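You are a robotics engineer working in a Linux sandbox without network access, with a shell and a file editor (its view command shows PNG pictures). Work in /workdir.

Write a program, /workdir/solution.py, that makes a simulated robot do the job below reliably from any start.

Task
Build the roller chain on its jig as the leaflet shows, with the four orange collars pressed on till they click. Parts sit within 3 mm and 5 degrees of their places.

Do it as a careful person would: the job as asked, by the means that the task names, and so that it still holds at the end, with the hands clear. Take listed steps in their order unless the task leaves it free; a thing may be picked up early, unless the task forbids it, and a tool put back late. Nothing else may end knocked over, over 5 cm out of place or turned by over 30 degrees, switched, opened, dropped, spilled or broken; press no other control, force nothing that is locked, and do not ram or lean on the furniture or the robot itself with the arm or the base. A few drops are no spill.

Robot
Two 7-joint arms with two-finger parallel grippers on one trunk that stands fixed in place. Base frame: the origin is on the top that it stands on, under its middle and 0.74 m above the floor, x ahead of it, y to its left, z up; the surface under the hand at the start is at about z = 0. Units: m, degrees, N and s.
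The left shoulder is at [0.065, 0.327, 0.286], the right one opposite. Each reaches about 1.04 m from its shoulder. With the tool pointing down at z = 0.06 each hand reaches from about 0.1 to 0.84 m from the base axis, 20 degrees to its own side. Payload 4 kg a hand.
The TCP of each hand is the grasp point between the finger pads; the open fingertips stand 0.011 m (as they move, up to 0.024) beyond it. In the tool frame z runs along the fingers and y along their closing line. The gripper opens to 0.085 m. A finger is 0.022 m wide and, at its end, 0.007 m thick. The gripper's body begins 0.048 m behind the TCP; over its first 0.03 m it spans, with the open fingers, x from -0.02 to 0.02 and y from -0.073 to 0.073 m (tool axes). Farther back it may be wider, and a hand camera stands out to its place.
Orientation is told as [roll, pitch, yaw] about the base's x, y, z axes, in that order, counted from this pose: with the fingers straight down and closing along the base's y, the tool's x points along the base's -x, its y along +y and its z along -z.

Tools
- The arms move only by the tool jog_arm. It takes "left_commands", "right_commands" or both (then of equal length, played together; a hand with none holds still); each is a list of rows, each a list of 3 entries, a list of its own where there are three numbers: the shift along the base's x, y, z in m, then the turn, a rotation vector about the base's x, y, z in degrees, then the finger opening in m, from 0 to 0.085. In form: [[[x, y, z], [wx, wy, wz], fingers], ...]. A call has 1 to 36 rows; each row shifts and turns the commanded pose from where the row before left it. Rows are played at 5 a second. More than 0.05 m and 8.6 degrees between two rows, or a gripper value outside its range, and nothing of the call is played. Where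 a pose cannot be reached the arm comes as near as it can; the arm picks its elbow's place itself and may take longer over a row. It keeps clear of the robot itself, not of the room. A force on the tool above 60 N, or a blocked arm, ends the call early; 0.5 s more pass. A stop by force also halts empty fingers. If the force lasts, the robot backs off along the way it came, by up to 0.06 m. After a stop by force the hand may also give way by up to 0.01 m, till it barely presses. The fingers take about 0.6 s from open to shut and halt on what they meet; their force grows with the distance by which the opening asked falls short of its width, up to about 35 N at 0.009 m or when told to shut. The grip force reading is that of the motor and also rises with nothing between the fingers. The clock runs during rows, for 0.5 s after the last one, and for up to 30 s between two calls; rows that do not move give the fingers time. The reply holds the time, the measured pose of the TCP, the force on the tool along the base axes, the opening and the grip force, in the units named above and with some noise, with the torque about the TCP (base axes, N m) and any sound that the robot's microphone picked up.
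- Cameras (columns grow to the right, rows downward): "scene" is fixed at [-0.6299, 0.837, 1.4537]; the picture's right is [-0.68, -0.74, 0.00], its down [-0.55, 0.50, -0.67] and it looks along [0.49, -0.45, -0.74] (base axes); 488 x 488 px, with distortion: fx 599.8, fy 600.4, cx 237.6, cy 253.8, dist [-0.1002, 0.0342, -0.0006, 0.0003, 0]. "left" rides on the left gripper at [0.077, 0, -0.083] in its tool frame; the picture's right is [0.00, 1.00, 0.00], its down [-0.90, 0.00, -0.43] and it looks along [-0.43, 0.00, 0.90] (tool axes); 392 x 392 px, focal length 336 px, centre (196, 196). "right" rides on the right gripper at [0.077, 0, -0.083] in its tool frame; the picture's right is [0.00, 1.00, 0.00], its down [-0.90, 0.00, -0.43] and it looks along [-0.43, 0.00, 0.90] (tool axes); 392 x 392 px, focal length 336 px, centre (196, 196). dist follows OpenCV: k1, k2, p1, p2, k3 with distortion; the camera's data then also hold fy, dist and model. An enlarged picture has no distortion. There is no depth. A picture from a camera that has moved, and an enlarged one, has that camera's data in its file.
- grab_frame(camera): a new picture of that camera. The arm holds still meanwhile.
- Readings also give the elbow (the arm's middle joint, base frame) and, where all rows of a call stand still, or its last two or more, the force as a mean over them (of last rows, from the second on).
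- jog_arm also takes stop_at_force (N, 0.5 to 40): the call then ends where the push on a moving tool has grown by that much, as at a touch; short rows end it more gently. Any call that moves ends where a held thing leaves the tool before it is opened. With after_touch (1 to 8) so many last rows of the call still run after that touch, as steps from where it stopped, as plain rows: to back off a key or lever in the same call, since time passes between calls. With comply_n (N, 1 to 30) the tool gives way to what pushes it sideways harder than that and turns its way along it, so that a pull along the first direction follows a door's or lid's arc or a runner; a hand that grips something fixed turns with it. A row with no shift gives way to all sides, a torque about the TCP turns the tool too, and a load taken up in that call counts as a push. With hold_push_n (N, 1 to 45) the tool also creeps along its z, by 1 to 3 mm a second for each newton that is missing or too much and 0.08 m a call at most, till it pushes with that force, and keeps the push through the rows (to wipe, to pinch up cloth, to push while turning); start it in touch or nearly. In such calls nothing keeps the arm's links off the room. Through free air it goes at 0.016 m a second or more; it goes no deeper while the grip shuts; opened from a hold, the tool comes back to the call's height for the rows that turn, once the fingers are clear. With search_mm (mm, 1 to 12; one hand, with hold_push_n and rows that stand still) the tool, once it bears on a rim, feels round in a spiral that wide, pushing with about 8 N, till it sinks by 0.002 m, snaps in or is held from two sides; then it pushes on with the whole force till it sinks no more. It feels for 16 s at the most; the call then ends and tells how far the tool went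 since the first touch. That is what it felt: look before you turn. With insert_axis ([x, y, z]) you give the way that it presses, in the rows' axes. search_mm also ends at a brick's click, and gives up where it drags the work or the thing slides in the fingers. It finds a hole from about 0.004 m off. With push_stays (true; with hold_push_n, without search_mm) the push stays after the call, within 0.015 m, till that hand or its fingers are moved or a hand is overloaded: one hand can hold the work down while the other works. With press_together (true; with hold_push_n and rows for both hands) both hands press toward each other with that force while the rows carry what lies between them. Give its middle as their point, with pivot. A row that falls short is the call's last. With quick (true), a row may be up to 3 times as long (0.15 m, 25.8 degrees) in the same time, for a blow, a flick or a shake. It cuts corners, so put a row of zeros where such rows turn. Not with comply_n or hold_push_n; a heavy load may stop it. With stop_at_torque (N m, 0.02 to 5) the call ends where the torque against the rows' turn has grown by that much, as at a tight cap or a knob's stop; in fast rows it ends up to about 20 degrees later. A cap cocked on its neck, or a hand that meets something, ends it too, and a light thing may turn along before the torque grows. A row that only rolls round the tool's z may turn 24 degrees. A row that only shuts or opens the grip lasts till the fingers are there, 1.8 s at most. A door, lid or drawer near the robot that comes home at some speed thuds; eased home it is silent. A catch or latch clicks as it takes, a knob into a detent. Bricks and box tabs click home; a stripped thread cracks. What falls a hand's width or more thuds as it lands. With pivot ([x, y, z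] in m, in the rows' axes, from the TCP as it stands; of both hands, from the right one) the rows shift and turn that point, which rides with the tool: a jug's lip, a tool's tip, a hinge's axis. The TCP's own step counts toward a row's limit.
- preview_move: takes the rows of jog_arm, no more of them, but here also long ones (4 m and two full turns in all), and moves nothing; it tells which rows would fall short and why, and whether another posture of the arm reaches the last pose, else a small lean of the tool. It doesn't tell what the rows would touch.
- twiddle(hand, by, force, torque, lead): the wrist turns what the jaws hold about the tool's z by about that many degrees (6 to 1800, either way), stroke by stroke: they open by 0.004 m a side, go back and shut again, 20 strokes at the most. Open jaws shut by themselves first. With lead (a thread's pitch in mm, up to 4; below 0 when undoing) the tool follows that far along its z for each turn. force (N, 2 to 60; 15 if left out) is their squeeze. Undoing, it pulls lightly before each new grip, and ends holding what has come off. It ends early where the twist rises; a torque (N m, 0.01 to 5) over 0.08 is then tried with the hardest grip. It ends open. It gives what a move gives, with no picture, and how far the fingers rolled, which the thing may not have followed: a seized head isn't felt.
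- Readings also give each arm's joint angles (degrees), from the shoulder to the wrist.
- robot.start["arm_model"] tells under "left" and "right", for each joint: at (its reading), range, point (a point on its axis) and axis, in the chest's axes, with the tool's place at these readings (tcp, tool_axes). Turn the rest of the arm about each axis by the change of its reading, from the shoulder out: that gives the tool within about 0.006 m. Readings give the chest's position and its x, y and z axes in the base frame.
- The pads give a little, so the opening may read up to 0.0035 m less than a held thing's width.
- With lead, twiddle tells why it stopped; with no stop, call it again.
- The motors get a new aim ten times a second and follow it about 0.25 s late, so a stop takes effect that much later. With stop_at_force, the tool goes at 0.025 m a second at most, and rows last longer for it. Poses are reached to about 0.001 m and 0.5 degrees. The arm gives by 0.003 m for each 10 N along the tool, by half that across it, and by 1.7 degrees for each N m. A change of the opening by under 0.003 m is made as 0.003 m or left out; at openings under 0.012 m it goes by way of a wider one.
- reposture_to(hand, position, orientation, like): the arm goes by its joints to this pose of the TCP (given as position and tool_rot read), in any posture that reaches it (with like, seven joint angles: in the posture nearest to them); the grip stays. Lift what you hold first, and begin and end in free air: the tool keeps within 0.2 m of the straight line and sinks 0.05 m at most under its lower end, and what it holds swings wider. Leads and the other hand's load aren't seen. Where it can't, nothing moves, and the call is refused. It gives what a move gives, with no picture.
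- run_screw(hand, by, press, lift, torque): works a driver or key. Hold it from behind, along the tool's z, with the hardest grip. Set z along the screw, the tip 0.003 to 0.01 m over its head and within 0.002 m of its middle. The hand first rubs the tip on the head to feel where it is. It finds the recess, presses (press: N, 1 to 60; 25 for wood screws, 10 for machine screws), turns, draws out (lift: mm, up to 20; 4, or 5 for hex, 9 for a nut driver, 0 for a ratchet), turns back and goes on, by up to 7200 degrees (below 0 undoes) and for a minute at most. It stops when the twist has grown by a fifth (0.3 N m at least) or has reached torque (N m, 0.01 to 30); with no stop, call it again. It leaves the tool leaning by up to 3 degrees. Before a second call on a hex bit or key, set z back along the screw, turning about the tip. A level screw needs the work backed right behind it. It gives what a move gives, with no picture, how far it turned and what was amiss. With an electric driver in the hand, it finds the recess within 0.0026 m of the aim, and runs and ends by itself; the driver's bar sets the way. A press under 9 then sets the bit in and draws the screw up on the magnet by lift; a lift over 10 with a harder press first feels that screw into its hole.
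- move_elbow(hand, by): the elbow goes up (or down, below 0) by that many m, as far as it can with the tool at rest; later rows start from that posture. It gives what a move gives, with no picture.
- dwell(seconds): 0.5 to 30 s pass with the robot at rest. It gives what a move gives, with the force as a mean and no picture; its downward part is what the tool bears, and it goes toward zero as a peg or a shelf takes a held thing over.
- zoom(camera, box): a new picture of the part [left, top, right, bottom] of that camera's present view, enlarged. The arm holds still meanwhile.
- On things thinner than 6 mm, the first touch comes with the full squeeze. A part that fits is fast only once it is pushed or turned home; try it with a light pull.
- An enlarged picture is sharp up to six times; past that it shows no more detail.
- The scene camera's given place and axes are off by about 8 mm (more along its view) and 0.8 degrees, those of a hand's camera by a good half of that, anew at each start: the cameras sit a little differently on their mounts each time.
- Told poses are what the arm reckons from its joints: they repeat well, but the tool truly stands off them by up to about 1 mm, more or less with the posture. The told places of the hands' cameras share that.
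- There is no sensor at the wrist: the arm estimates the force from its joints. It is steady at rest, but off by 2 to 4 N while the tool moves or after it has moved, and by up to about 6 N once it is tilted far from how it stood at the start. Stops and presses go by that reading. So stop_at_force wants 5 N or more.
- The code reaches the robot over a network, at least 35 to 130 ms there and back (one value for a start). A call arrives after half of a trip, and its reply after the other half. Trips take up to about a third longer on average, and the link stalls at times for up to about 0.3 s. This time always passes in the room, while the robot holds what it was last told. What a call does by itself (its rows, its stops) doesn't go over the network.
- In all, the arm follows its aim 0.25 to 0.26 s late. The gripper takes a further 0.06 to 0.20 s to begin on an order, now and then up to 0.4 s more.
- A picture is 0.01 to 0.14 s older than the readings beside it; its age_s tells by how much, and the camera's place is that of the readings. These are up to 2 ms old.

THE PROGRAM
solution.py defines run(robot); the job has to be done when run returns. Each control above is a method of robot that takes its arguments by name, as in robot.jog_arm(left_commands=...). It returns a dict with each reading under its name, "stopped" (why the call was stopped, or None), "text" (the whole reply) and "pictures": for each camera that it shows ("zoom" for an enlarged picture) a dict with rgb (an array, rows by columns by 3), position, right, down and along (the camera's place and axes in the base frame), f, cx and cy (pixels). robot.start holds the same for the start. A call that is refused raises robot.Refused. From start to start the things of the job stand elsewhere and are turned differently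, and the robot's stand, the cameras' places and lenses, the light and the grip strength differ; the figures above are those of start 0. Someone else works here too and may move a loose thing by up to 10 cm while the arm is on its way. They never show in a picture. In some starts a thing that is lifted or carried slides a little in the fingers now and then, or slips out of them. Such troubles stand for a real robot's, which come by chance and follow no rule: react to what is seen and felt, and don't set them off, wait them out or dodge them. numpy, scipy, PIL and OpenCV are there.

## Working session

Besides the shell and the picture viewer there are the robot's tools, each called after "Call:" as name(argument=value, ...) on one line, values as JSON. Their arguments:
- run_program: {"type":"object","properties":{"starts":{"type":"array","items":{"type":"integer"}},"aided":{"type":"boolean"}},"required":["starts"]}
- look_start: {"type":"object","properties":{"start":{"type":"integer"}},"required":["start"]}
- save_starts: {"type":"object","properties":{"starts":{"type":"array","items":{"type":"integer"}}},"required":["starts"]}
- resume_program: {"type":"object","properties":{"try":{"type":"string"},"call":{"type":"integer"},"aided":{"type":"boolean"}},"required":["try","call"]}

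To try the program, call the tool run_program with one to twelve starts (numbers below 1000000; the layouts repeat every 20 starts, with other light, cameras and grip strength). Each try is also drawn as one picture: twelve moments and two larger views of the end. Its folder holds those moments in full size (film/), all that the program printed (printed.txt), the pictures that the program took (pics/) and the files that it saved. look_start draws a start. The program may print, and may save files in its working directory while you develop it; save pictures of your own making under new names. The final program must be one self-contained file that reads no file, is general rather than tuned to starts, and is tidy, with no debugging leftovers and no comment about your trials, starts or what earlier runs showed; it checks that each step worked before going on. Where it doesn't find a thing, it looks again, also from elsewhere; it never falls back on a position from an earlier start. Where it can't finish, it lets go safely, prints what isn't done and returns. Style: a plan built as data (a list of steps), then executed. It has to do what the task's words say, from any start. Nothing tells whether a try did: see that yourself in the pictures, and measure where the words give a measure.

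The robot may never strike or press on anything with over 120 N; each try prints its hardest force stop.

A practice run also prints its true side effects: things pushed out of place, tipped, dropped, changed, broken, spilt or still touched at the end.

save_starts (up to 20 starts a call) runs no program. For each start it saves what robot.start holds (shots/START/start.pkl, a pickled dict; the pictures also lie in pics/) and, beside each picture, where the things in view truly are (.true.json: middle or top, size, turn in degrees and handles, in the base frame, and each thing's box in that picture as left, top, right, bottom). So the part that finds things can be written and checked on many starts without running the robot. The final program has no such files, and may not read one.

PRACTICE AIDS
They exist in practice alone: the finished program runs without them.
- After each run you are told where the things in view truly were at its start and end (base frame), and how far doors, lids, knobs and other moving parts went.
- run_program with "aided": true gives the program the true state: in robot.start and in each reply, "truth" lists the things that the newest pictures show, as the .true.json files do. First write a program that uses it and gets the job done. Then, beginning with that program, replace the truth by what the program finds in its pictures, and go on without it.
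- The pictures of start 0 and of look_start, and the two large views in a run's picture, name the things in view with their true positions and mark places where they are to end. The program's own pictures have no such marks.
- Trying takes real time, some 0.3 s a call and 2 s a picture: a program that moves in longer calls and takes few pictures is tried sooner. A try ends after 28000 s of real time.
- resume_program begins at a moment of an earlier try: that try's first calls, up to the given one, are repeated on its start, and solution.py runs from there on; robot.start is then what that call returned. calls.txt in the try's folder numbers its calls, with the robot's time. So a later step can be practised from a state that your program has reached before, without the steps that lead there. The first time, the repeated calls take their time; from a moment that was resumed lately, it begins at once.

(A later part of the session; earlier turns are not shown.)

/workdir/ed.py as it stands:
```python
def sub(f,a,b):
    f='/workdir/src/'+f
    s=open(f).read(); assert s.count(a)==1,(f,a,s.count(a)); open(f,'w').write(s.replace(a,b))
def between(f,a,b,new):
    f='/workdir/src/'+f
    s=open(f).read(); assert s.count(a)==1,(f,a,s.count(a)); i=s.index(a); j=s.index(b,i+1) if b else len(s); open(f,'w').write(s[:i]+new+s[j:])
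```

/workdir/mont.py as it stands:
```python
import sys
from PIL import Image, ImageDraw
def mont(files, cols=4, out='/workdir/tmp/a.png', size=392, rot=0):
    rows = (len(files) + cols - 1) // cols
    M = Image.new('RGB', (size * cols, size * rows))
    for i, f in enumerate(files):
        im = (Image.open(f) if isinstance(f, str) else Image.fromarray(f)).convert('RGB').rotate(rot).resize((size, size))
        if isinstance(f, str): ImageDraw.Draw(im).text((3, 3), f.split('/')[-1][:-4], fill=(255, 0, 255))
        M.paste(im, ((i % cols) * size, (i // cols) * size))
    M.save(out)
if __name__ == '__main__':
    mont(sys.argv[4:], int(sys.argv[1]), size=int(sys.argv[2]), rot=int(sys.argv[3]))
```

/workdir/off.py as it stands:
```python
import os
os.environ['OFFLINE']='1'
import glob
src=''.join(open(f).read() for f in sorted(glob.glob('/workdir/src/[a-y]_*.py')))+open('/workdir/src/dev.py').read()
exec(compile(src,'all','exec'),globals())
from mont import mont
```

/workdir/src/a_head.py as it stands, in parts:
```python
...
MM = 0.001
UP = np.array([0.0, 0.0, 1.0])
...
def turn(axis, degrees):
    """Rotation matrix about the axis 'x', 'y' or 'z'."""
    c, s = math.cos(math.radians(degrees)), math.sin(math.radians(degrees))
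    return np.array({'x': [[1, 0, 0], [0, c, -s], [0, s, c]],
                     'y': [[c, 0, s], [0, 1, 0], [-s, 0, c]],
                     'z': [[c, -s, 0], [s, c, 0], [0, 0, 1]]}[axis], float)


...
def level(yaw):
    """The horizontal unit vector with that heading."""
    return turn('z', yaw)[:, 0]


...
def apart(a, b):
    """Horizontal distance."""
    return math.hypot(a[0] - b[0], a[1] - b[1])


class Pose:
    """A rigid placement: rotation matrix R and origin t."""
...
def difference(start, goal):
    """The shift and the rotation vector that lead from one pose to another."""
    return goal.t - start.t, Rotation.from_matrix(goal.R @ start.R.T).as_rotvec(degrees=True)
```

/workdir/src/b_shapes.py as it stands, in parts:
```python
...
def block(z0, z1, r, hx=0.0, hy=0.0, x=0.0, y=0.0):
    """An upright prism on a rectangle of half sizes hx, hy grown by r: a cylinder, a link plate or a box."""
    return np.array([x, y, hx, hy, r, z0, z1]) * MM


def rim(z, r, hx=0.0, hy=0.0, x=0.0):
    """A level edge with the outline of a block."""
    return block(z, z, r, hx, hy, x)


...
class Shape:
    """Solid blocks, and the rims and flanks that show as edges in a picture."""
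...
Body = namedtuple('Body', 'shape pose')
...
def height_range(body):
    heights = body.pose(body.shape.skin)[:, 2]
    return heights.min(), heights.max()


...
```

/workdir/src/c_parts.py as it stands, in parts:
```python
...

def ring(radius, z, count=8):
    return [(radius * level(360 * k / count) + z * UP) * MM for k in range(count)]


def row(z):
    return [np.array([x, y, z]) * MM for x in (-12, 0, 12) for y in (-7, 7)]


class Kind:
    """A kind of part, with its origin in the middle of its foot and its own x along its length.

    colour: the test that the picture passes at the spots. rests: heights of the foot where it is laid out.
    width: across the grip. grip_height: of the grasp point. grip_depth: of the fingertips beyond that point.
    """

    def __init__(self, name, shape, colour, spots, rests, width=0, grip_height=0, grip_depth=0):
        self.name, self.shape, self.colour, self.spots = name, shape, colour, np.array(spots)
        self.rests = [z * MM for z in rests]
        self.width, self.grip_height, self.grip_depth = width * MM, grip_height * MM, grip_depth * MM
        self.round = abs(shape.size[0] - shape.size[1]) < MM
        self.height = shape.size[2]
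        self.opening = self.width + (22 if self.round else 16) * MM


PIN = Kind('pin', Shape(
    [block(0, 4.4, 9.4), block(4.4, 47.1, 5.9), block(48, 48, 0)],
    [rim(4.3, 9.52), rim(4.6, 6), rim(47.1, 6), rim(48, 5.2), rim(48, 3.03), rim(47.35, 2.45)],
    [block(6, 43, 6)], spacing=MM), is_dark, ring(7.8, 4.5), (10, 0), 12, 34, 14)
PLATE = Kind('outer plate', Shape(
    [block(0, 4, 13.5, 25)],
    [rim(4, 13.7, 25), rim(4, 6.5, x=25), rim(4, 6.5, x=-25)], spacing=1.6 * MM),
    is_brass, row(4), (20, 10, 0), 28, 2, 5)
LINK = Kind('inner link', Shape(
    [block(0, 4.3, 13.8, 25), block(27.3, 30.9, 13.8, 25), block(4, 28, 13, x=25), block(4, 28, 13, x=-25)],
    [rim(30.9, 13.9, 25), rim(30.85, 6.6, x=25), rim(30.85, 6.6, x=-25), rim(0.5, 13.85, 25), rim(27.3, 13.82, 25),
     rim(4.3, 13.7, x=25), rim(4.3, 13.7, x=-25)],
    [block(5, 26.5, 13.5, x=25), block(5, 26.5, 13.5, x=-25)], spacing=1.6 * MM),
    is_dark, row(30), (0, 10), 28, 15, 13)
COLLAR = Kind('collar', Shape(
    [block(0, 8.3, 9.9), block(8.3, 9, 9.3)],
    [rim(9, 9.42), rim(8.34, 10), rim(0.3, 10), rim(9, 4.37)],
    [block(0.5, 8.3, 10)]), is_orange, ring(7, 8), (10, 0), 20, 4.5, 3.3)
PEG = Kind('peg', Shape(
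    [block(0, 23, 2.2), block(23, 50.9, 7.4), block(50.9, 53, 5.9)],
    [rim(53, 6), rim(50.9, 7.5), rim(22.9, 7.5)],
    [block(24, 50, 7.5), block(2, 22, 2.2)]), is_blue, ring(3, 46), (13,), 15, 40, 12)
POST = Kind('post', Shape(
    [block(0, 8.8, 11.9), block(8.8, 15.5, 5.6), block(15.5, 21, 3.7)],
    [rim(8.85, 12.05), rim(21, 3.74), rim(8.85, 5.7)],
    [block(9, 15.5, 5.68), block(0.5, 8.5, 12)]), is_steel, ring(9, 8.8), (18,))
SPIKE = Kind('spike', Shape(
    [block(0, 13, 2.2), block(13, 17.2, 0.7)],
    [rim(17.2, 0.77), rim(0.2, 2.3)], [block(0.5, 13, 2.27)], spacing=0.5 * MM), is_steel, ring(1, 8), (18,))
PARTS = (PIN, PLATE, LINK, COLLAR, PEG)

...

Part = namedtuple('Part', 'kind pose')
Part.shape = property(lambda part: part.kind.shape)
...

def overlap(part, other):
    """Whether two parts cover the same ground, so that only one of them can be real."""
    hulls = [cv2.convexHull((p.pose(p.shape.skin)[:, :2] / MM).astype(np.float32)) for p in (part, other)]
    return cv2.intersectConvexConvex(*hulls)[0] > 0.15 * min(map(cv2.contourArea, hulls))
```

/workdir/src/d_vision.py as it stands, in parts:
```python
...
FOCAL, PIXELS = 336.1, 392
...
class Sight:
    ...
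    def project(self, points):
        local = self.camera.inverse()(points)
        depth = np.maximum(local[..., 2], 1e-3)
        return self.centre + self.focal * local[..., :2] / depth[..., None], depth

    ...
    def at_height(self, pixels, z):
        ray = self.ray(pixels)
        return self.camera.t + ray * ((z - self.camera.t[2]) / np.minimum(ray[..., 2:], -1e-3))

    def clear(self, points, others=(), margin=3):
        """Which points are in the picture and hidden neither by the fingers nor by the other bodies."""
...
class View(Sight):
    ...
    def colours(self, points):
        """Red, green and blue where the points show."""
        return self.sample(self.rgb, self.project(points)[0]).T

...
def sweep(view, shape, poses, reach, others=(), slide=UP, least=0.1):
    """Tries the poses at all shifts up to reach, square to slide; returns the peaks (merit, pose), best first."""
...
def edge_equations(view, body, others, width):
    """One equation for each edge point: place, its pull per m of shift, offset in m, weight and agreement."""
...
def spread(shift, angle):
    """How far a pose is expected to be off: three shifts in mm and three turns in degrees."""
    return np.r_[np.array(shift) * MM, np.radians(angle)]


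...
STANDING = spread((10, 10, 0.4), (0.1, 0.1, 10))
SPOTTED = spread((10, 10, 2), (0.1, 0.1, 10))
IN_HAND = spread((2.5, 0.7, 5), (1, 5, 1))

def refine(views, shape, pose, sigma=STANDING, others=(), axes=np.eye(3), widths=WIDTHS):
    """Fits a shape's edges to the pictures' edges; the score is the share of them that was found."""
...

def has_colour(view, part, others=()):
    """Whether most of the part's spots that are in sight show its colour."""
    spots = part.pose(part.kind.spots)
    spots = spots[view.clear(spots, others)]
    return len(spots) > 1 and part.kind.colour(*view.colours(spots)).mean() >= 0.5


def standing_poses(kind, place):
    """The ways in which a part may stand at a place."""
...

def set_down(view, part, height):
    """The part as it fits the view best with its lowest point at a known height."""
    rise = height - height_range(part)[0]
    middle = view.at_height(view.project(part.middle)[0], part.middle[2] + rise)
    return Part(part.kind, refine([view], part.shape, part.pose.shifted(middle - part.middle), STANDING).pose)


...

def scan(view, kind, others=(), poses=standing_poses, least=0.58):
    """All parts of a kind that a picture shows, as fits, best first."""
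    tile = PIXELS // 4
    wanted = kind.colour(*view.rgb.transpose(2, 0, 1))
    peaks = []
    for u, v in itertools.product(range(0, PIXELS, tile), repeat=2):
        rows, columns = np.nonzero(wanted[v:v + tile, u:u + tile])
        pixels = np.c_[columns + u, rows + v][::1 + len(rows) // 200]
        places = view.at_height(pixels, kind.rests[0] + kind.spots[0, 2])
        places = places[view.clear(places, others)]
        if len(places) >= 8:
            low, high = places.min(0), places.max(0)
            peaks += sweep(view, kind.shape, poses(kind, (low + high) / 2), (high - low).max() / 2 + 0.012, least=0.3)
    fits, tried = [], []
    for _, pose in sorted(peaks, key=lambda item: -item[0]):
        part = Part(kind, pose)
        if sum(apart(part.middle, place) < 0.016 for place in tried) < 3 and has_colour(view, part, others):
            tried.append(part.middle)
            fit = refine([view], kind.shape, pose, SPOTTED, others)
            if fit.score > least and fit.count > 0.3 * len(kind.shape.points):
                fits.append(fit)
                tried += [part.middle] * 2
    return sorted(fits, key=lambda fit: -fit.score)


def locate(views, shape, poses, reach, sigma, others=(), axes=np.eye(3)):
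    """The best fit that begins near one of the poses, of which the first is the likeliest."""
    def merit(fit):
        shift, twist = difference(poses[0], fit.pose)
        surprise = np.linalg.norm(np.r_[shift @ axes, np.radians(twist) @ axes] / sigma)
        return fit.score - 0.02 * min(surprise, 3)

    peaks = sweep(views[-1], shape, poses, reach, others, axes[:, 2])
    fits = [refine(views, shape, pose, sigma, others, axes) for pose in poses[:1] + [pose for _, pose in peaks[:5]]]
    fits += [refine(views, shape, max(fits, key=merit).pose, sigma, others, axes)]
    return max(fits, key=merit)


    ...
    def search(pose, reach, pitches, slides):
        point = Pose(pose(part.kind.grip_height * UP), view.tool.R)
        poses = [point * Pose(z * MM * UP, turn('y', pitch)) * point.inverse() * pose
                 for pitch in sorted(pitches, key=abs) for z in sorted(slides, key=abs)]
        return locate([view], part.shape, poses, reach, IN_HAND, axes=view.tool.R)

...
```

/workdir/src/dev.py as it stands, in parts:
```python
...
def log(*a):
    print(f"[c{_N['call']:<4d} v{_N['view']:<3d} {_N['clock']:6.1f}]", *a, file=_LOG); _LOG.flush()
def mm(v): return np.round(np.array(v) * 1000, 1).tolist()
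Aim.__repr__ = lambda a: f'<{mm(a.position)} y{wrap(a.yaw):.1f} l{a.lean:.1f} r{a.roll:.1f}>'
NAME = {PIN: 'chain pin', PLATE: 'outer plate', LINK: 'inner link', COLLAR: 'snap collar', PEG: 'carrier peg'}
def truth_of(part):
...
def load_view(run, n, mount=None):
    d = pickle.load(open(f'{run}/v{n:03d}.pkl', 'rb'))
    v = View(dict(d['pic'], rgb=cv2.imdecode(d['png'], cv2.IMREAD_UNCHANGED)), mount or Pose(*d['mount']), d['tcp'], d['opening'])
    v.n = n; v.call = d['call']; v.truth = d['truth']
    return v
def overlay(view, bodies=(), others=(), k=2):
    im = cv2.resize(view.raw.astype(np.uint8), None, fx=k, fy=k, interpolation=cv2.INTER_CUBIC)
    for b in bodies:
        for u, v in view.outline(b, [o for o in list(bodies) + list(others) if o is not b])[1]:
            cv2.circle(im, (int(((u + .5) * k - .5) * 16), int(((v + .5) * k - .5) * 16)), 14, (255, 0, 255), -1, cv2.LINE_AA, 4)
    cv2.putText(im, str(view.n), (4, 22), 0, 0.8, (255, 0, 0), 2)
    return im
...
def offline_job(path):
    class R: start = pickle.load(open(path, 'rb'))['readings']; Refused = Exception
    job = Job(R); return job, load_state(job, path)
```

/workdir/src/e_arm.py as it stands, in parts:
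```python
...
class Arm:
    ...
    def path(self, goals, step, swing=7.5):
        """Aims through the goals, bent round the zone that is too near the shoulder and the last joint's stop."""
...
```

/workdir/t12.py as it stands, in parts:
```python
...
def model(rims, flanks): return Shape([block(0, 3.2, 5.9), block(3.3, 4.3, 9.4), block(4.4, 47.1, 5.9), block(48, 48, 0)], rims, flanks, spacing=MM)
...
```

View /workdir/tmp/a.png

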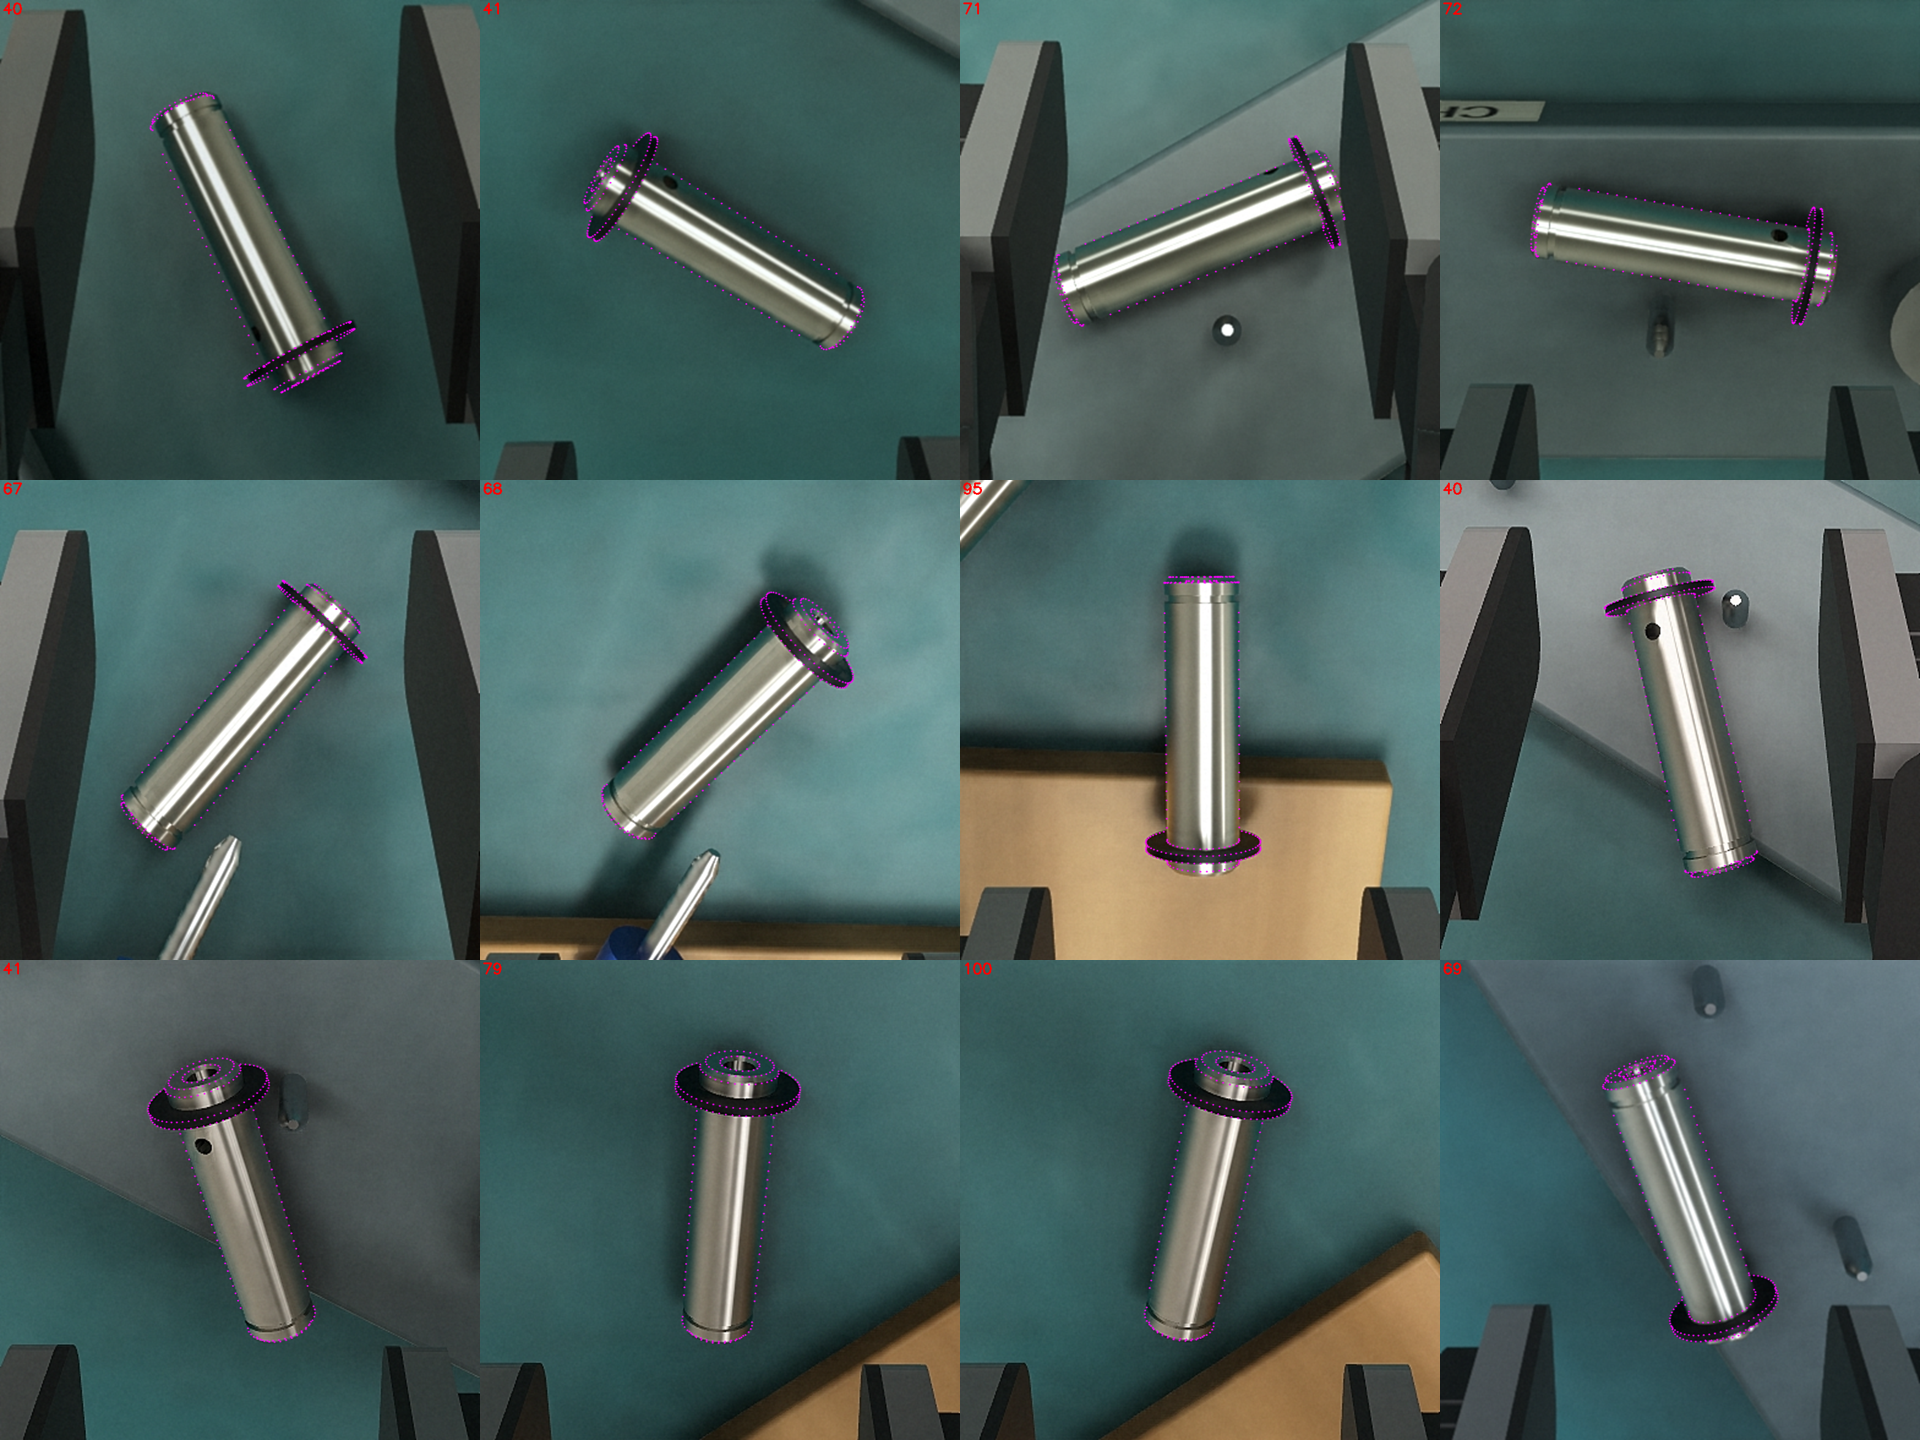

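```bash
cd /workdir; python3 - <<'E'
from ed import *
between('c_parts.py','class Kind:','POST = Kind(','''class Kind:
    """A kind of part, with its origin in the middle of its foot and its own x along its length.

    looks: a colour test and the spots that pass it; a second pair holds when the part lies on its side.
    rests: heights of the foot where it is laid out. tilts: about its x, at which it can rest on the table.
    widths: across its x and y, and its z if it can be gripped that way.
    grip: the height of the grip point on the part, and how far the fingertips go beyond that point.
    """

    def __init__(self, name, shape, looks, rests, tilts=(0,), widths=(0, 0), grip=(0, 0)):
        self.name, self.shape, self.looks, self.tilts = name, shape, looks, tilts
        self.rests, self.widths = np.array(rests) * MM, np.array(widths) * MM
        self.grip_point, self.grip_depth = grip[0] * MM * UP, grip[1] * MM
        self.round = widths[0] == widths[1]
        self.height = shape.size[2]


PIN = Kind('pin', Shape(
    [block(0, 3.2, 5.9), block(3.3, 4.4, 9.4), block(4.4, 47.1, 5.9), block(48, 48, 0)],
    [rim(0, 5.2), rim(0, 3), rim(4.3, 9.52), rim(4.6, 6), rim(47.1, 6), rim(48, 5.2), rim(48, 3.03), rim(47.35, 2.45),
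     rim(3.1, 9.52)],
    [block(6, 43, 6)], spacing=MM),
    [(is_dark, ring(7.8, 4.5)), (is_steel, stalk(10, 40))],
    rests=(10, 0), tilts=(0, 94, 180), widths=(12, 12), grip=(34, 14))
PLATE = Kind('outer plate', Shape(
    [block(0, 4, 13.5, 25)],
    [rim(4, 13.7, 25), rim(4, 6.5, x=25), rim(4, 6.5, x=-25)], spacing=1.6 * MM),
    [(is_brass, row(4))], rests=(20, 10, 0), widths=(77.5, 28), grip=(2, 5))
LINK = Kind('inner link', Shape(
    [block(0, 4.3, 13.8, 25), block(27.3, 30.9, 13.8, 25), block(4, 28, 13, x=25), block(4, 28, 13, x=-25)],
    [rim(30.9, 13.9, 25), rim(30.85, 6.6, x=25), rim(30.85, 6.6, x=-25), rim(0.5, 13.85, 25), rim(27.3, 13.82, 25),
     rim(4.3, 13.7, x=25), rim(4.3, 13.7, x=-25)],
    [block(5, 26.5, 13.5, x=25), block(5, 26.5, 13.5, x=-25)], spacing=1.6 * MM),
    [(is_dark, row(30))], rests=(0, 10), tilts=(0, 90), widths=(78, 28, 31), grip=(15, 13))
COLLAR = Kind('collar', Shape(
    [block(0, 8.3, 9.9), block(8.3, 9, 9.3)],
    [rim(9, 9.42), rim(8.34, 10), rim(0.3, 10), rim(9, 4.37), rim(0, 7.1)],
    [block(0.5, 8.3, 10)]),
    [(is_orange, ring(7, 6))], rests=(10, 0), tilts=(0, 90, 180), widths=(20, 20), grip=(4.5, 3.3))
PEG = Kind('peg', Shape(
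    [block(0, 23, 2.2), block(23, 50.9, 7.4), block(50.9, 53, 5.9)],
    [rim(53, 6), rim(50.9, 7.5), rim(22.9, 7.5)],
    [block(24, 50, 7.5), block(2, 22, 2.2)]),
    [(is_blue, ring(4.5, 44))], rests=(13,), tilts=(90, 180), widths=(15, 15), grip=(41, 13))
''')
sub('c_parts.py',"is_steel, ring(9, 8.8), (18,))","[(is_steel, ring(9, 8.8))], rests=(18,))")
sub('c_parts.py',"spacing=0.5 * MM), is_steel, ring(1, 8), (18,))","spacing=0.5 * MM),\n    [(is_steel, ring(1, 8))], rests=(18,))")
between('c_parts.py','def ring(','class Kind','''def ring(radius, z, count=8):
    return np.array([radius * level(360 * k / count) + z * UP for k in range(count)]) * MM


def row(z):
    return np.array([[x, y, z] for x in (-12, 0, 12) for y in (-7, 7)]) * MM


def stalk(z0, z1):
    return np.linspace(z0 * UP, z1 * UP, 6) * MM


''')
between('c_parts.py','Part = namedtuple','def overlap','''
class Part(namedtuple('Part', 'kind pose')):
    """One part in its place."""

    @property
    def shape(self):
        return self.kind.shape

    @property
    def middle(self):
        return self.pose(self.shape.middle)

    @property
    def lying(self):
        return 45 < self.pose.tilt < 135

    @property
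    def look(self):
        """Its colour test and the spots that pass it."""
        colour, spots = self.kind.looks[-1 if self.lying else 0]
        return colour, self.pose(spots)

    def shifted(self, by):
        return Part(self.kind, self.pose.shifted(by))

    def resting_on(self, z):
        return self.shifted((z - height_range(self)[0]) * UP)


def stances(kind, tilt, floor):
    """The part at that tilt on a floor, with its middle over the origin, at each yaw that makes a difference."""
    part = Part(kind, Pose(R=turn('x', tilt)))
    part = part.shifted(-part.middle).resting_on(floor)
    yaws = range(0, 180, 6) if not kind.round else range(0, 360, 6) if part.lying else [0]
    return [Part(kind, Pose(R=turn('z', yaw)) * part.pose) for yaw in yaws]


''')
between('d_vision.py','def has_colour','def set_down','''def has_colour(view, part, others=()):
    """Whether most of the part's spots that are in sight show its colour."""
    colour, spots = part.look
    spots = spots[view.clear(spots, others)]
    return len(spots) > 1 and colour(*view.colours(spots)).mean() >= 0.5


''')
between('d_vision.py','def scan(','def locate(','''def scan(view, models, others=(), sigma=SPOTTED, least=0.58):
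    """The parts that a picture shows, as (score, part), best first. The models are one stance at its yaws."""
    tile, kind = PIXELS // 4, models[0].kind
    colour, spots = models[0].look
    wanted = colour(*view.rgb.transpose(2, 0, 1))
    peaks = []
    for u, v in itertools.product(range(0, PIXELS, tile), repeat=2):
        rows, columns = np.nonzero(wanted[v:v + tile, u:u + tile])
        places = view.at_height(np.c_[columns + u, rows + v][::1 + len(rows) // 200], spots[:, 2].mean())
        places = places[view.clear(places, others)] * (1, 1, 0)
        if len(places) >= 8:
            low, high = places.min(0), places.max(0)
            poses = [model.pose.shifted((low + high) / 2) for model in models]
            peaks += sweep(view, kind.shape, poses, (high - low).max() / 2 + 0.012, least=least / 2)
    found, tried = [], []
    for _, pose in sorted(peaks, key=lambda item: -item[0]):
        part = Part(kind, pose)
        if sum(apart(part.middle, place) < 0.016 for place in tried) < 3 and has_colour(view, part, others):
            tried.append(part.middle)
            fit = refine([view], kind.shape, pose, sigma, others)
            if fit.score > least and fit.count > 0.25 * len(kind.shape.points):
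                found.append((fit.score, Part(kind, fit.pose)))
                tried += [part.middle] * 2
    return sorted(found, key=lambda item: -item[0])


''')
sub('d_vision.py',"IN_HAND = spread(","FALLEN = spread((10, 10, 10), (6, 6, 10))\nIN_HAND = spread(")
E
cat > t13.py <<'E'
from off import *
import re,sys,time
# overhead detection of dropped parts
KN={'pin':PIN,'peg':PEG,'collar':COLLAR,'inner link':LINK,'outer plate':PLATE}
for s in map(int,sys.argv[1].split(',')):
    run=f'runs/019_start{s}'
    job,_=offline_job(glob.glob(run+'/state_*.pkl')[0])
    for l in open(run+'/log.txt'):
        m=re.search(r'DROP ([a-z ]+) \[.*views (\d+)',l)
        if not m: continue
        kind=KN[m[1]]
        if len(sys.argv)>2 and m[1] not in sys.argv[2]: continue
        views=[load_view(run,int(m[2])+k) for k in range(4)]
        truth={tuple(t['centre']):t for v in views+[load_view(run,int(m[2])+4)] for t in v.truth or [] if t['name']==NAME[kind]} if os.path.exists(f'{run}/v{int(m[2])+4:03d}.pkl') else {}
        t0=time.time(); found=[]
        for v in views:
            for tilt in {0,*kind.tilts}:
                for floor in (4*MM,16*MM):
                    found+=scan(v,stances(kind,tilt,floor),job.stand,FALLEN,0.42)
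        found.sort(key=lambda i:-i[0]); out=[]; 
        for sc,p in found:
            if not any(np.linalg.norm(p.middle-q.middle)<0.012 for _,q in out): out.append((sc,p))
        print(s,m[2],kind.name,f'{time.time()-t0:.0f}s','truth tilts',[(t['tilt'],any(v.clear(np.array([t['centre']]),(),10)[0] for v in views)) for t in truth.values()])
        for sc,p in out[:7]:
            t=min(truth.values(),key=lambda t:np.linalg.norm(p.middle-t['centre'])) if truth else None
            print('    ',round(sc,2),mm(p.middle),round(p.pose.tilt), f"TRUE tilt {t['tilt']} err {mm(p.middle-t['centre'])}" if t and np.linalg.norm(p.middle-t['centre'])<0.02 else '')
E
(python3 t13.py 22,24 > tmp/o1.txt &  python3 t13.py 25,27 > tmp/o2.txt; wait); cat tmp/o1.txt tmp/o2.txt
```

```text
22 36 pin 34s truth tilts [(90, True), (0, False), (0, True), (0, True)]
     0.81 [260.7, 361.9, 30.2] 90 
     0.8 [262.0, 522.7, 28.7] 1 TRUE tilt 0 err [-1.0, 2.7, -5.3]
     0.76 [239.6, 474.8, 29.2] 1 TRUE tilt 0 err [-1.4, 1.8, -4.8]
     0.74 [302.3, 374.8, 21.5] 91 
     0.72 [306.9, 353.6, 17.1] 91 
     0.65 [283.8, 362.3, 22.2] 91 TRUE tilt 90 err [-1.2, 0.3, -1.8]
     0.65 [295.0, 354.9, 11.0] 91 TRUE tilt 90 err [10.0, -7.1, -13.0]
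22 43 collar 1s truth tilts [(0, True), (0, False)]
     0.7 [212.3, 224.2, 4.1] 0 TRUE tilt 0 err [-0.7, -0.8, -0.9]
22 49 inner link 21s truth tilts [(164, True), (0, False), (0, True)]
     0.75 [463.9, -110.7, 20.0] 1 TRUE tilt 0 err [-2.1, 2.3, 5.0]
     0.72 [279.9, 25.0, 29.7] 2 TRUE tilt 164 err [0.9, -4.0, 4.7]
     0.61 [486.9, -85.3, 23.4] 1 
     0.59 [480.2, -103.0, 21.7] 1 TRUE tilt 0 err [14.2, 10.0, 6.7]
     0.52 [279.5, 55.3, 26.6] 95 
     0.45 [279.0, 2.6, 28.6] 95 
22 57 outer plate 6s truth tilts [(0, True), (0, False), (0, True), (0, False)]
     0.94 [217.3, 36.6, 1.9] 1 TRUE tilt 0 err [0.3, 0.6, -0.1]
     0.87 [140.2, -83.3, 20.0] 1 TRUE tilt 0 err [0.2, -0.3, -2.0]
     0.62 [189.5, 38.2, 0.9] 1 
     0.58 [205.4, 11.5, 0.5] 7 
     0.55 [223.0, 74.3, -3.0] 4 
     0.49 [140.5, -130.8, 13.2] 4 
     0.49 [228.1, 51.0, -1.4] 2 TRUE tilt 0 err [11.1, 15.0, -3.4]
22 65 pin 36s truth tilts [(90, True), (94, True), (0, False), (0, False)]
     0.79 [290.5, 274.0, 6.3] 93 TRUE tilt 94 err [0.5, 0.0, -19.7]
     0.7 [263.4, 349.6, 21.6] 94 
     0.67 [309.8, 272.1, 33.6] 89 
     0.64 [307.1, 257.9, 33.4] 89 
     0.64 [261.3, 365.1, 12.3] 96 
     0.63 [268.5, 283.9, 27.7] 95 
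     0.63 [269.2, 283.3, 15.0] 95 
22 72 peg 5s truth tilts [(90, True), (0, True)]
     0.8 [312.7, 488.1, 34.7] 0 TRUE tilt 0 err [-0.3, 1.1, -5.3]
     0.77 [317.4, 296.1, 4.1] 92 TRUE tilt 90 err [-0.6, -0.9, -3.9]
     0.69 [312.7, 488.7, 53.7] 179 TRUE tilt 0 err [-0.3, 1.7, 13.7]
     0.54 [336.5, 316.9, 24.3] 90 
     0.51 [317.4, 315.4, 12.2] 175 TRUE tilt 90 err [-0.6, 18.4, 4.2]
     0.44 [327.5, 494.6, 19.1] 87 
     0.44 [317.5, 330.5, 57.2] 179 
22 79 collar 6s truth tilts [(0, False), (180, True)]
     0.87 [209.8, 464.8, 5.0] 173 TRUE tilt 180 err [-2.2, 0.8, -10.0]
     0.72 [189.4, 497.3, 9.5] 2 
     0.7 [211.9, 544.7, 10.5] 1 
     0.65 [211.4, 463.7, 20.4] 7 TRUE tilt 180 err [-0.6, -0.3, 5.4]
     0.57 [195.6, 463.9, -5.5] 93 
     0.5 [215.3, 538.4, 22.0] 179 
22 85 inner link 28s truth tilts [(164, True), (74, True), (0, True)]
     0.8 [466.3, -112.6, 14.7] 1 TRUE tilt 0 err [0.3, 0.4, -0.3]
     0.63 [486.7, -89.4, 23.0] 1 
     0.56 [478.8, -103.4, 23.1] 1 TRUE tilt 0 err [12.8, 9.6, 8.1]
     0.56 [325.9, 10.1, 0.0] 5 TRUE tilt 74 err [1.9, 5.1, -18.0]
     0.53 [276.7, 23.5, 33.8] 3 TRUE tilt 164 err [0.7, -5.5, 8.8]
     0.51 [309.0, 22.9, 11.3] 90 
     0.5 [328.5, 4.6, 11.3] 92 TRUE tilt 74 err [4.5, -0.4, -6.7]
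22 95 collar 11s truth tilts []
     0.9 [207.9, 390.9, 2.0] 175 
     0.89 [210.7, 465.5, 5.3] 173 
     0.71 [189.5, 497.9, 8.8] 3 
     0.69 [208.7, 392.2, 20.2] 5 
     0.65 [187.6, 502.1, -3.7] 166 
     0.57 [191.4, 494.4, 21.4] 167 
24 36 pin 40s truth tilts [(94, True), (0, False), (0, False), (0, False)]
     0.7 [351.6, 79.6, -20.3] 93 
     0.57 [277.2, 177.2, 3.1] 94 
     0.56 [324.8, 87.5, 6.5] 97 
     0.51 [281.4, 146.9, 18.6] 90 
     0.5 [281.6, 107.4, 25.6] 91 
     0.5 [281.5, 161.6, 6.5] 91 
     0.49 [346.8, 79.1, 7.0] 94 TRUE tilt 94 err [-0.2, 1.1, -1.0]
24 44 peg 9s truth tilts [(90, True), (0, True)]
     0.79 [363.4, 287.9, 36.2] 0 TRUE tilt 0 err [0.4, 1.9, -3.8]
     0.69 [363.5, 288.7, 54.6] 180 TRUE tilt 0 err [0.5, 2.7, 14.6]
     0.66 [342.4, 165.3, 0.4] 89 
     0.57 [328.5, 178.8, 5.5] 87 TRUE tilt 90 err [-0.5, -0.2, -2.5]
     0.53 [319.5, 163.8, 18.0] 178 
     0.52 [327.5, 176.9, 21.4] 177 TRUE tilt 90 err [-1.5, -2.1, 13.4]
     0.48 [384.1, 294.1, 16.6] 91 
24 52 collar 12s truth tilts [(180, True), (0, True)]
     0.91 [310.2, 246.8, 5.9] 178 TRUE tilt 180 err [0.2, -0.2, -9.1]
     0.71 [241.8, 313.8, 8.3] 3 
     0.69 [270.5, 358.6, 7.8] 2 
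     0.69 [299.4, 401.2, 12.4] 1 TRUE tilt 0 err [-0.6, 1.2, -2.6]
     0.5 [277.0, 352.7, 23.4] 91 
     0.48 [300.3, 402.9, -0.4] 173 TRUE tilt 0 err [0.3, 2.9, -15.4]
24 59 outer plate 4s truth tilts [(0, False), (0, False), (0, True), (0, False)]
     0.95 [216.2, -24.5, 2.4] 2 TRUE tilt 0 err [0.2, 0.5, 0.4]
     0.48 [237.2, -62.2, -5.0] 4 
     0.46 [215.3, -74.4, -2.8] 5 
24 67 pin 45s truth tilts [(94, True), (0, False), (0, False), (94, True)]
     0.72 [253.0, 99.2, 2.8] 91 
     0.66 [350.9, 78.3, -10.1] 96 TRUE tilt 94 err [3.9, 0.3, -18.1]
     0.62 [347.6, 78.8, 5.3] 95 TRUE tilt 94 err [0.6, 0.8, -2.7]
     0.61 [254.2, 99.0, 19.2] 90 TRUE tilt 94 err [-0.8, -0.0, -6.8]
     0.58 [264.4, 157.7, 5.6] 93 
     0.55 [277.3, 104.8, 10.9] 93 
     0.55 [276.0, 104.5, 26.5] 96 
24 75 peg 6s truth tilts [(90, True), (90, True)]
     0.72 [329.3, 180.7, 5.9] 92 TRUE tilt 90 err [0.3, 1.7, -2.1]
     0.61 [287.2, -48.6, 3.7] 91 
     0.53 [309.1, -41.9, 24.6] 90 
     0.49 [318.0, 162.1, 6.4] 93 
     0.49 [286.7, -44.4, 24.1] 89 TRUE tilt 90 err [0.7, 2.6, -1.9]
24 83 collar 7s truth tilts [(180, True), (90, True)]
     0.8 [310.7, 249.7, 10.6] 179 TRUE tilt 180 err [0.7, 2.7, -4.4]
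     0.69 [378.0, 274.4, 42.0] 88 
     0.67 [312.9, 86.6, 19.5] 89 TRUE tilt 90 err [-1.1, 2.6, 9.5]
     0.62 [363.1, 251.4, 43.6] 88 
     0.54 [361.2, 245.9, 4.7] 89 
     0.51 [312.9, 258.4, -5.2] 96 
     0.49 [309.8, 243.2, 25.0] 90 TRUE tilt 180 err [-0.2, -3.8, 10.0]
24 91 inner link 35s truth tilts [(90, True), (0, False), (0, False)]
     0.75 [272.2, 46.5, 36.5] 89 TRUE tilt 90 err [0.2, -0.5, 4.5]
     0.66 [246.3, 58.1, 37.8] 95 
     0.65 [284.3, 68.1, 13.8] 90 
     0.6 [246.6, 60.4, 25.5] 94 
     0.57 [262.8, 29.5, 13.3] 90 
     0.56 [263.2, 30.5, 35.3] 90 TRUE tilt 90 err [-8.8, -16.5, 3.3]
     0.55 [288.4, -6.8, 27.8] 85 
24 99 pin 53s truth tilts [(94, True), (94, True), (0, False), (94, True)]
     0.7 [252.4, 97.9, -7.3] 92 
     0.61 [255.3, 98.0, 21.6] 89 TRUE tilt 94 err [0.3, -1.0, -4.4]
     0.57 [252.9, 98.1, 6.1] 91 
     0.55 [277.4, 82.7, 11.4] 95 
     0.55 [353.5, 81.4, -16.3] 95 
     0.55 [347.6, 78.3, 5.2] 96 TRUE tilt 94 err [0.6, -0.7, -2.8]
     0.53 [299.3, 64.9, 6.7] 93 
24 106 collar 4s truth tilts [(180, False), (90, True)]
     0.82 [312.0, 254.1, 2.9] 178 TRUE tilt 180 err [2.0, 7.1, -12.1]
     0.69 [202.3, 84.3, 1.5] 2 
     0.68 [308.2, 244.0, 28.3] 80 TRUE tilt 180 err [-1.8, -3.0, 13.3]
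     0.67 [318.7, 74.1, 9.2] 92 TRUE tilt 90 err [0.7, 0.1, -0.8]
25 35 pin 51s truth tilts [(94, True), (0, False), (0, False), (0, False)]
     0.88 [258.1, 394.5, 2.1] 93 
     0.81 [235.3, 396.0, 30.0] 90 
     0.69 [258.6, 395.0, 23.3] 92 TRUE tilt 94 err [0.6, 0.0, -2.7]
     0.65 [276.3, 388.0, 21.8] 92 
     0.61 [279.0, 402.5, 23.3] 92 
     0.56 [278.4, 392.0, 8.9] 93 
     0.51 [258.6, 365.0, 14.1] 94 
25 41 peg 3s truth tilts [(0, False), (90, True)]
     0.72 [290.0, 579.1, 13.6] 87 TRUE tilt 90 err [1.0, 1.1, -3.4]
     0.49 [289.7, 596.2, 27.1] 179 
     0.49 [289.4, 602.4, 12.3] 95 
25 49 collar 2s truth tilts [(0, False), (0, False)]
     0.73 [223.4, 580.8, 10.0] 3 
     0.57 [158.1, 404.4, 9.1] 95 
     0.53 [163.0, 407.9, 25.3] 90 
25 57 inner link 29s truth tilts [(90, True), (0, False), (0, False)]
     0.7 [265.9, 285.6, 30.0] 89 TRUE tilt 90 err [-0.1, 0.6, -2.0]
     0.63 [284.5, 299.1, 31.4] 92 
     0.56 [249.2, 274.3, 32.1] 92 TRUE tilt 90 err [-16.8, -10.7, 0.1]
     0.47 [224.5, 255.9, 28.9] 88 
     0.46 [289.2, 357.4, 26.6] 88 
     0.44 [253.5, 310.2, 36.6] 95 
     0.44 [308.0, 312.6, 29.5] 89 
25 63 pin 48s truth tilts [(94, True), (0, False), (94, True), (0, True)]
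     0.86 [223.2, 694.6, 33.3] 10 TRUE tilt 0 err [1.2, -2.4, -0.7]
     0.78 [235.2, 405.9, 41.8] 92 
     0.76 [272.3, 606.2, 32.6] 0 TRUE tilt 0 err [0.3, 1.2, -1.4]
     0.71 [298.5, 535.6, 4.5] 93 TRUE tilt 94 err [0.5, 0.6, -3.5]
     0.66 [278.6, 398.8, 27.4] 90 
     0.64 [275.5, 549.0, 21.6] 97 
     0.57 [258.3, 385.6, 3.7] 94 
25 71 peg 5s truth tilts [(90, True), (90, True)]
     0.75 [289.5, 577.8, 15.3] 91 TRUE tilt 90 err [0.5, -0.2, -1.7]
     0.75 [307.7, 593.2, 35.1] 93 
     0.73 [331.8, 563.4, 5.4] 91 TRUE tilt 90 err [0.8, -0.6, -2.6]
     0.53 [324.6, 575.6, 16.1] 173 TRUE tilt 90 err [-6.4, 11.6, 8.1]
     0.49 [289.6, 597.1, 8.2] 91 
     0.45 [319.9, 583.6, 7.1] 83 
     0.45 [288.7, 598.6, 31.8] 177 
25 77 collar 5s truth tilts [(0, False), (0, False)]
     0.83 [225.7, 386.8, -2.2] 178 
     0.65 [157.3, 404.7, 5.0] 97 
     0.62 [227.8, 387.4, 13.1] 6 
     0.48 [236.0, 389.3, 32.9] 95 
25 85 inner link 28s truth tilts [(90, True), (0, False), (0, True)]
     0.56 [269.2, 283.5, 40.5] 4 TRUE tilt 90 err [3.2, -1.5, 8.5]
     0.55 [249.9, 241.4, 19.7] 98 
     0.52 [251.6, 242.6, 35.3] 98 
     0.51 [266.3, 287.4, 25.8] 90 TRUE tilt 90 err [0.3, 2.4, -6.2]
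     0.49 [257.6, 272.1, 41.3] 3 TRUE tilt 90 err [-8.4, -12.9, 9.3]
     0.48 [289.2, 282.6, 37.8] 7 
     0.47 [255.5, 261.3, 33.8] 3 
25 91 pin 49s truth tilts [(94, True), (107, True), (94, True), (0, True)]
     0.83 [227.2, 535.1, 76.4] 91 
     0.83 [270.7, 604.1, 34.4] 6 TRUE tilt 0 err [-1.3, -0.9, 0.4]
     0.76 [261.4, 557.2, 20.5] 91 
     0.69 [278.4, 393.5, 24.4] 87 
     0.65 [251.1, 536.3, 18.1] 94 TRUE tilt 107 err [4.1, -5.7, 5.1]
     0.63 [265.2, 559.5, 52.6] 91 
     0.59 [240.7, 391.4, 11.7] 95 
27 36 pin 52s truth tilts [(94, True), (0, False), (0, False), (0, False)]
     0.77 [268.1, 109.8, 59.3] 91 
     0.66 [288.6, 97.0, 25.8] 96 TRUE tilt 94 err [-0.4, -0.0, 0.8]
     0.64 [288.2, 96.9, 7.1] 91 TRUE tilt 94 err [-0.8, -0.1, -17.9]
     0.59 [283.9, 123.5, 13.9] 92 
     0.56 [304.7, 82.0, 13.8] 90 
     0.53 [259.0, 96.5, 21.5] 96 
     0.51 [257.7, 45.9, 13.1] 96 
27 44 peg 4s truth tilts [(0, False), (180, True)]
     0.87 [319.6, 120.5, 25.8] 180 TRUE tilt 180 err [-0.4, -0.5, -1.2]
     0.64 [323.0, 124.1, 38.7] 3 TRUE tilt 180 err [3.0, 3.1, 11.7]
     0.47 [303.3, 121.3, 12.6] 97 
27 52 collar 7s truth tilts [(0, False), (0, False)]
     0.93 [258.1, 117.7, 15.9] 172 
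27 59 inner link 24s truth tilts [(0, True), (0, True), (0, False), (0, True)]
     0.95 [305.0, -312.4, 26.5] 102 
     0.93 [300.8, -314.9, 14.1] 102 
     0.79 [369.9, -212.8, 17.5] 2 TRUE tilt 0 err [-0.1, 1.2, 2.5]
     0.59 [388.2, -211.2, 19.7] 3 TRUE tilt 0 err [18.2, 2.8, 4.7]
     0.57 [498.9, -72.1, 17.0] 83 
     0.54 [394.2, -322.2, 30.2] 2 TRUE tilt 0 err [4.2, 7.8, 15.2]
     0.49 [407.3, -324.8, 15.5] 1 TRUE tilt 0 err [17.3, 5.2, 0.5]
27 67 outer plate 4s truth tilts [(0, False), (0, False), (0, True), (0, False)]
     0.94 [267.2, -26.4, 20.6] 1 TRUE tilt 0 err [-1.8, 1.6, 0.6]
     0.59 [250.0, -20.9, 16.0] 4 
     0.59 [251.9, -33.6, 16.9] 1 TRUE tilt 0 err [-17.1, -5.6, -3.1]
     0.58 [240.6, -4.7, 16.1] 4 
     0.57 [244.2, -51.0, 16.1] 3 
     0.55 [285.2, -15.0, 12.8] 9 
     0.55 [293.2, -47.1, 13.7] 5 
27 75 pin 56s truth tilts [(94, True), (0, False), (0, True), (94, True)]
     0.83 [375.3, 345.9, 34.1] 0 TRUE tilt 0 err [-0.7, -0.1, 0.1]
     0.74 [358.9, 203.1, 61.1] 90 
     0.7 [316.2, 225.8, 32.9] 91 
     0.68 [339.7, 218.9, 25.3] 94 TRUE tilt 94 err [-0.3, -0.1, 17.3]
     0.64 [355.6, 198.4, 50.1] 90 
     0.64 [339.3, 218.9, 9.3] 95 TRUE tilt 94 err [-0.7, -0.1, 1.3]
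     0.54 [317.1, 233.0, -15.4] 91 
27 82 peg 5s truth tilts [(90, True), (180, True)]
     0.91 [319.7, 120.3, 25.5] 180 TRUE tilt 180 err [-0.3, -0.7, -1.5]
     0.63 [485.8, 201.3, -1.2] 89 TRUE tilt 90 err [3.8, -0.7, -9.2]
     0.62 [319.8, 121.0, 7.2] 0 TRUE tilt 180 err [-0.2, 0.0, -19.8]
     0.51 [480.7, 201.9, 9.9] 93 TRUE tilt 90 err [-1.3, -0.1, 1.9]
     0.45 [303.8, 131.4, 31.9] 92 TRUE tilt 180 err [-16.2, 10.4, 4.9]
     0.45 [321.4, 133.6, 41.1] 2 TRUE tilt 180 err [1.4, 12.6, 14.1]
27 90 collar 18s truth tilts [(180, True), (0, True)]
     0.95 [250.8, 226.6, -4.0] 174 TRUE tilt 180 err [-1.2, -0.4, -9.0]
     0.88 [260.5, 114.5, 17.5] 178 
     0.79 [375.2, 266.0, 9.1] 86 
     0.77 [313.8, 388.9, 17.5] 2 TRUE tilt 0 err [-0.2, -1.1, 2.5]
     0.75 [321.2, 339.9, 11.7] 2 
     0.56 [427.5, 273.3, -1.6] 92 
     0.54 [372.9, 345.4, 36.4] 90 
27 96 pin 56s truth tilts [(94, True), (94, True), (0, False), (94, True)]
     0.92 [374.6, 344.6, 32.7] 8 TRUE tilt 0 err [-1.4, -1.4, -1.3]
     0.7 [281.6, 144.2, 40.9] 90 
     0.68 [380.0, 167.4, 37.5] 99 
     0.62 [279.5, 127.1, 52.5] 98 
     0.61 [329.9, 226.5, 12.9] 93 TRUE tilt 94 err [-0.1, -0.5, 4.9]
     0.6 [319.4, 213.5, 9.0] 179 TRUE tilt 94 err [-10.6, -13.5, 1.0]
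     0.6 [288.5, 95.1, 18.4] 97 TRUE tilt 94 err [-0.5, -1.9, -6.6]
27 103 collar 18s truth tilts []
     0.92 [251.2, 226.3, -2.7] 178 
     0.88 [260.6, 115.3, 19.8] 178 
     0.79 [314.0, 390.9, 13.4] 2 
     0.67 [247.2, 249.1, 6.5] 94 
     0.54 [409.2, 270.5, 4.8] 91 
     0.53 [446.8, 275.5, 2.8] 91 
     0.53 [426.4, 272.7, 7.2] 90 
```

```bash
cd /workdir; cat > t14.py <<'E'
from off import *
# underside of the collar: overlays with the true height
ims=[]
v=load_view('runs/019_start24',56)
t=[t for t in v.truth if t['name']=='snap collar' and t['tilt']==180][0]; print(t)
R=turn('x',180); p=Pose(np.array(t['centre'])-R@(0,0,0.0045),R); p.t[2]=0.019
def sh(rims): return Shape([block(0, 8.3, 9.9), block(8.3, 9, 9.3)],rims,[block(0.5, 8.3, 10)],spacing=0.6*MM)
base=[rim(9, 9.42), rim(8.34, 10), rim(0.6, 10),rim(0,9.4)]
f=refine([v],sh(base),p,STANDING); print(f.score, mm(f.pose.t))
for r in np.arange(5.5,10.1,0.2):
    s=Shape([block(1,8,1)],[rim(0,r)],spacing=0.6*MM)
    pts,pull,off,w,ag=edge_equations(v,Body(s,f.pose),(),0.3*MM)
    c=v.project(f.pose.t)[0]; sgn=np.sign((pull*(pts-f.pose.t)).sum(1))
    print(round(r,1),round(ag.mean(),2),round(np.average(off*sgn,weights=w+1e-9)*1000,2))
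ims.append(overlay(v,[Body(sh(base+[rim(0,7.1),rim(0,6.1)]),f.pose)],k=3))
ims.append(overlay(v,[],k=3))
for s,n in ((24,88),(24,87)):
    ims.append(overlay(load_view(f'runs/019_start{s}',n),[],k=3))
mont(ims,2,'tmp/a.png',700)
E
python3 t14.py; grep -n "pinpoint" runs/018_start30/log.txt | tail -12 | cut -c1-200
```

```text
{'name': 'snap collar', 'centre': [0.31, 0.247, 0.015], 'size': [0.02, 0.02, 0.009], 'yaw': 60.0, 'tilt': 180, 'foot_top_z': [0.01, 0.019]}
0.8429275163654423 [309.6, 247.7, 19.5]
5.5 0.4 0.06
5.7 0.55 0.05
5.9 0.63 -0.01
6.1 0.58 -0.03
6.3 0.51 0.02
6.5 0.37 -0.05
6.7 0.6 0.24
6.9 0.95 0.05
7.1 0.9 -0.13
7.3 0.34 -0.31
7.5 0.01 0.03
7.7 0.01 0.0
7.9 0.0 -0.01
8.1 0.0 0.0
8.3 0.0 0.0
8.5 0.01 -0.0
8.7 0.01 0.02
8.9 0.02 -0.02
9.1 0.17 0.3
9.3 0.66 0.17
9.5 0.85 -0.01
9.7 0.75 0.04
9.9 0.79 -0.01
149:[c254  v96   544.8]    pinpoint [111.0, -48.1, 20.3] 98.8 0.83 err[-1.0, -0.1, 0.3] tilt 0
150:[c256  v97   546.9]    pinpoint [111.3, -48.3, 20.5] 98.7 0.78 err[-0.6, -0.3, 0.5] tilt 0
162:[c272  v102  580.7]    pinpoint [285.5, 349.2, 10.5] 0.0 0.91 err[62.5, -82.8, 0.0] tilt 0
163:[c274  v103  583.0]    pinpoint [285.4, 349.0, 10.4] 0.0 0.89 err[62.4, -83.0, -0.1] tilt 0
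175:[c290  v108  614.5]    pinpoint [254.2, 390.8, 10.0] 0.0 0.91 err[31.1, -41.2, -0.5] tilt 0
176:[c292  v109  616.7]    pinpoint [254.1, 390.4, 10.6] 0.0 0.89 err[31.1, -41.6, 0.1] tilt 0
188:[c308  v114  648.8]    pinpoint [191.2, 473.2, 10.5] 0.1 0.92 err[0.2, 0.2, 0.0] tilt 0
189:[c310  v115  651.0]    pinpoint [191.5, 472.8, 10.4] 0.3 0.91 err[0.5, -0.2, -0.1] tilt 0
197:[c323  v120  675.7]    pinpoint [222.7, 431.7, 10.3] -0.3 0.89 err[-0.3, -0.3, -0.2] tilt 0
198:[c325  v121  677.8]    pinpoint [222.5, 431.7, 10.2] -0.6 0.88 err[-0.5, -0.3, -0.3] tilt 0
210:[c341  v126  709.9]    pinpoint [194.3, 454.0, 10.9] -0.4 0.82 err[0.3, 0.0, 0.4] tilt 180
211:[c343  v127  712.1]    pinpoint [194.4, 453.7, 10.6] -0.8 0.79 err[0.4, -0.3, 0.1] tilt 180
```

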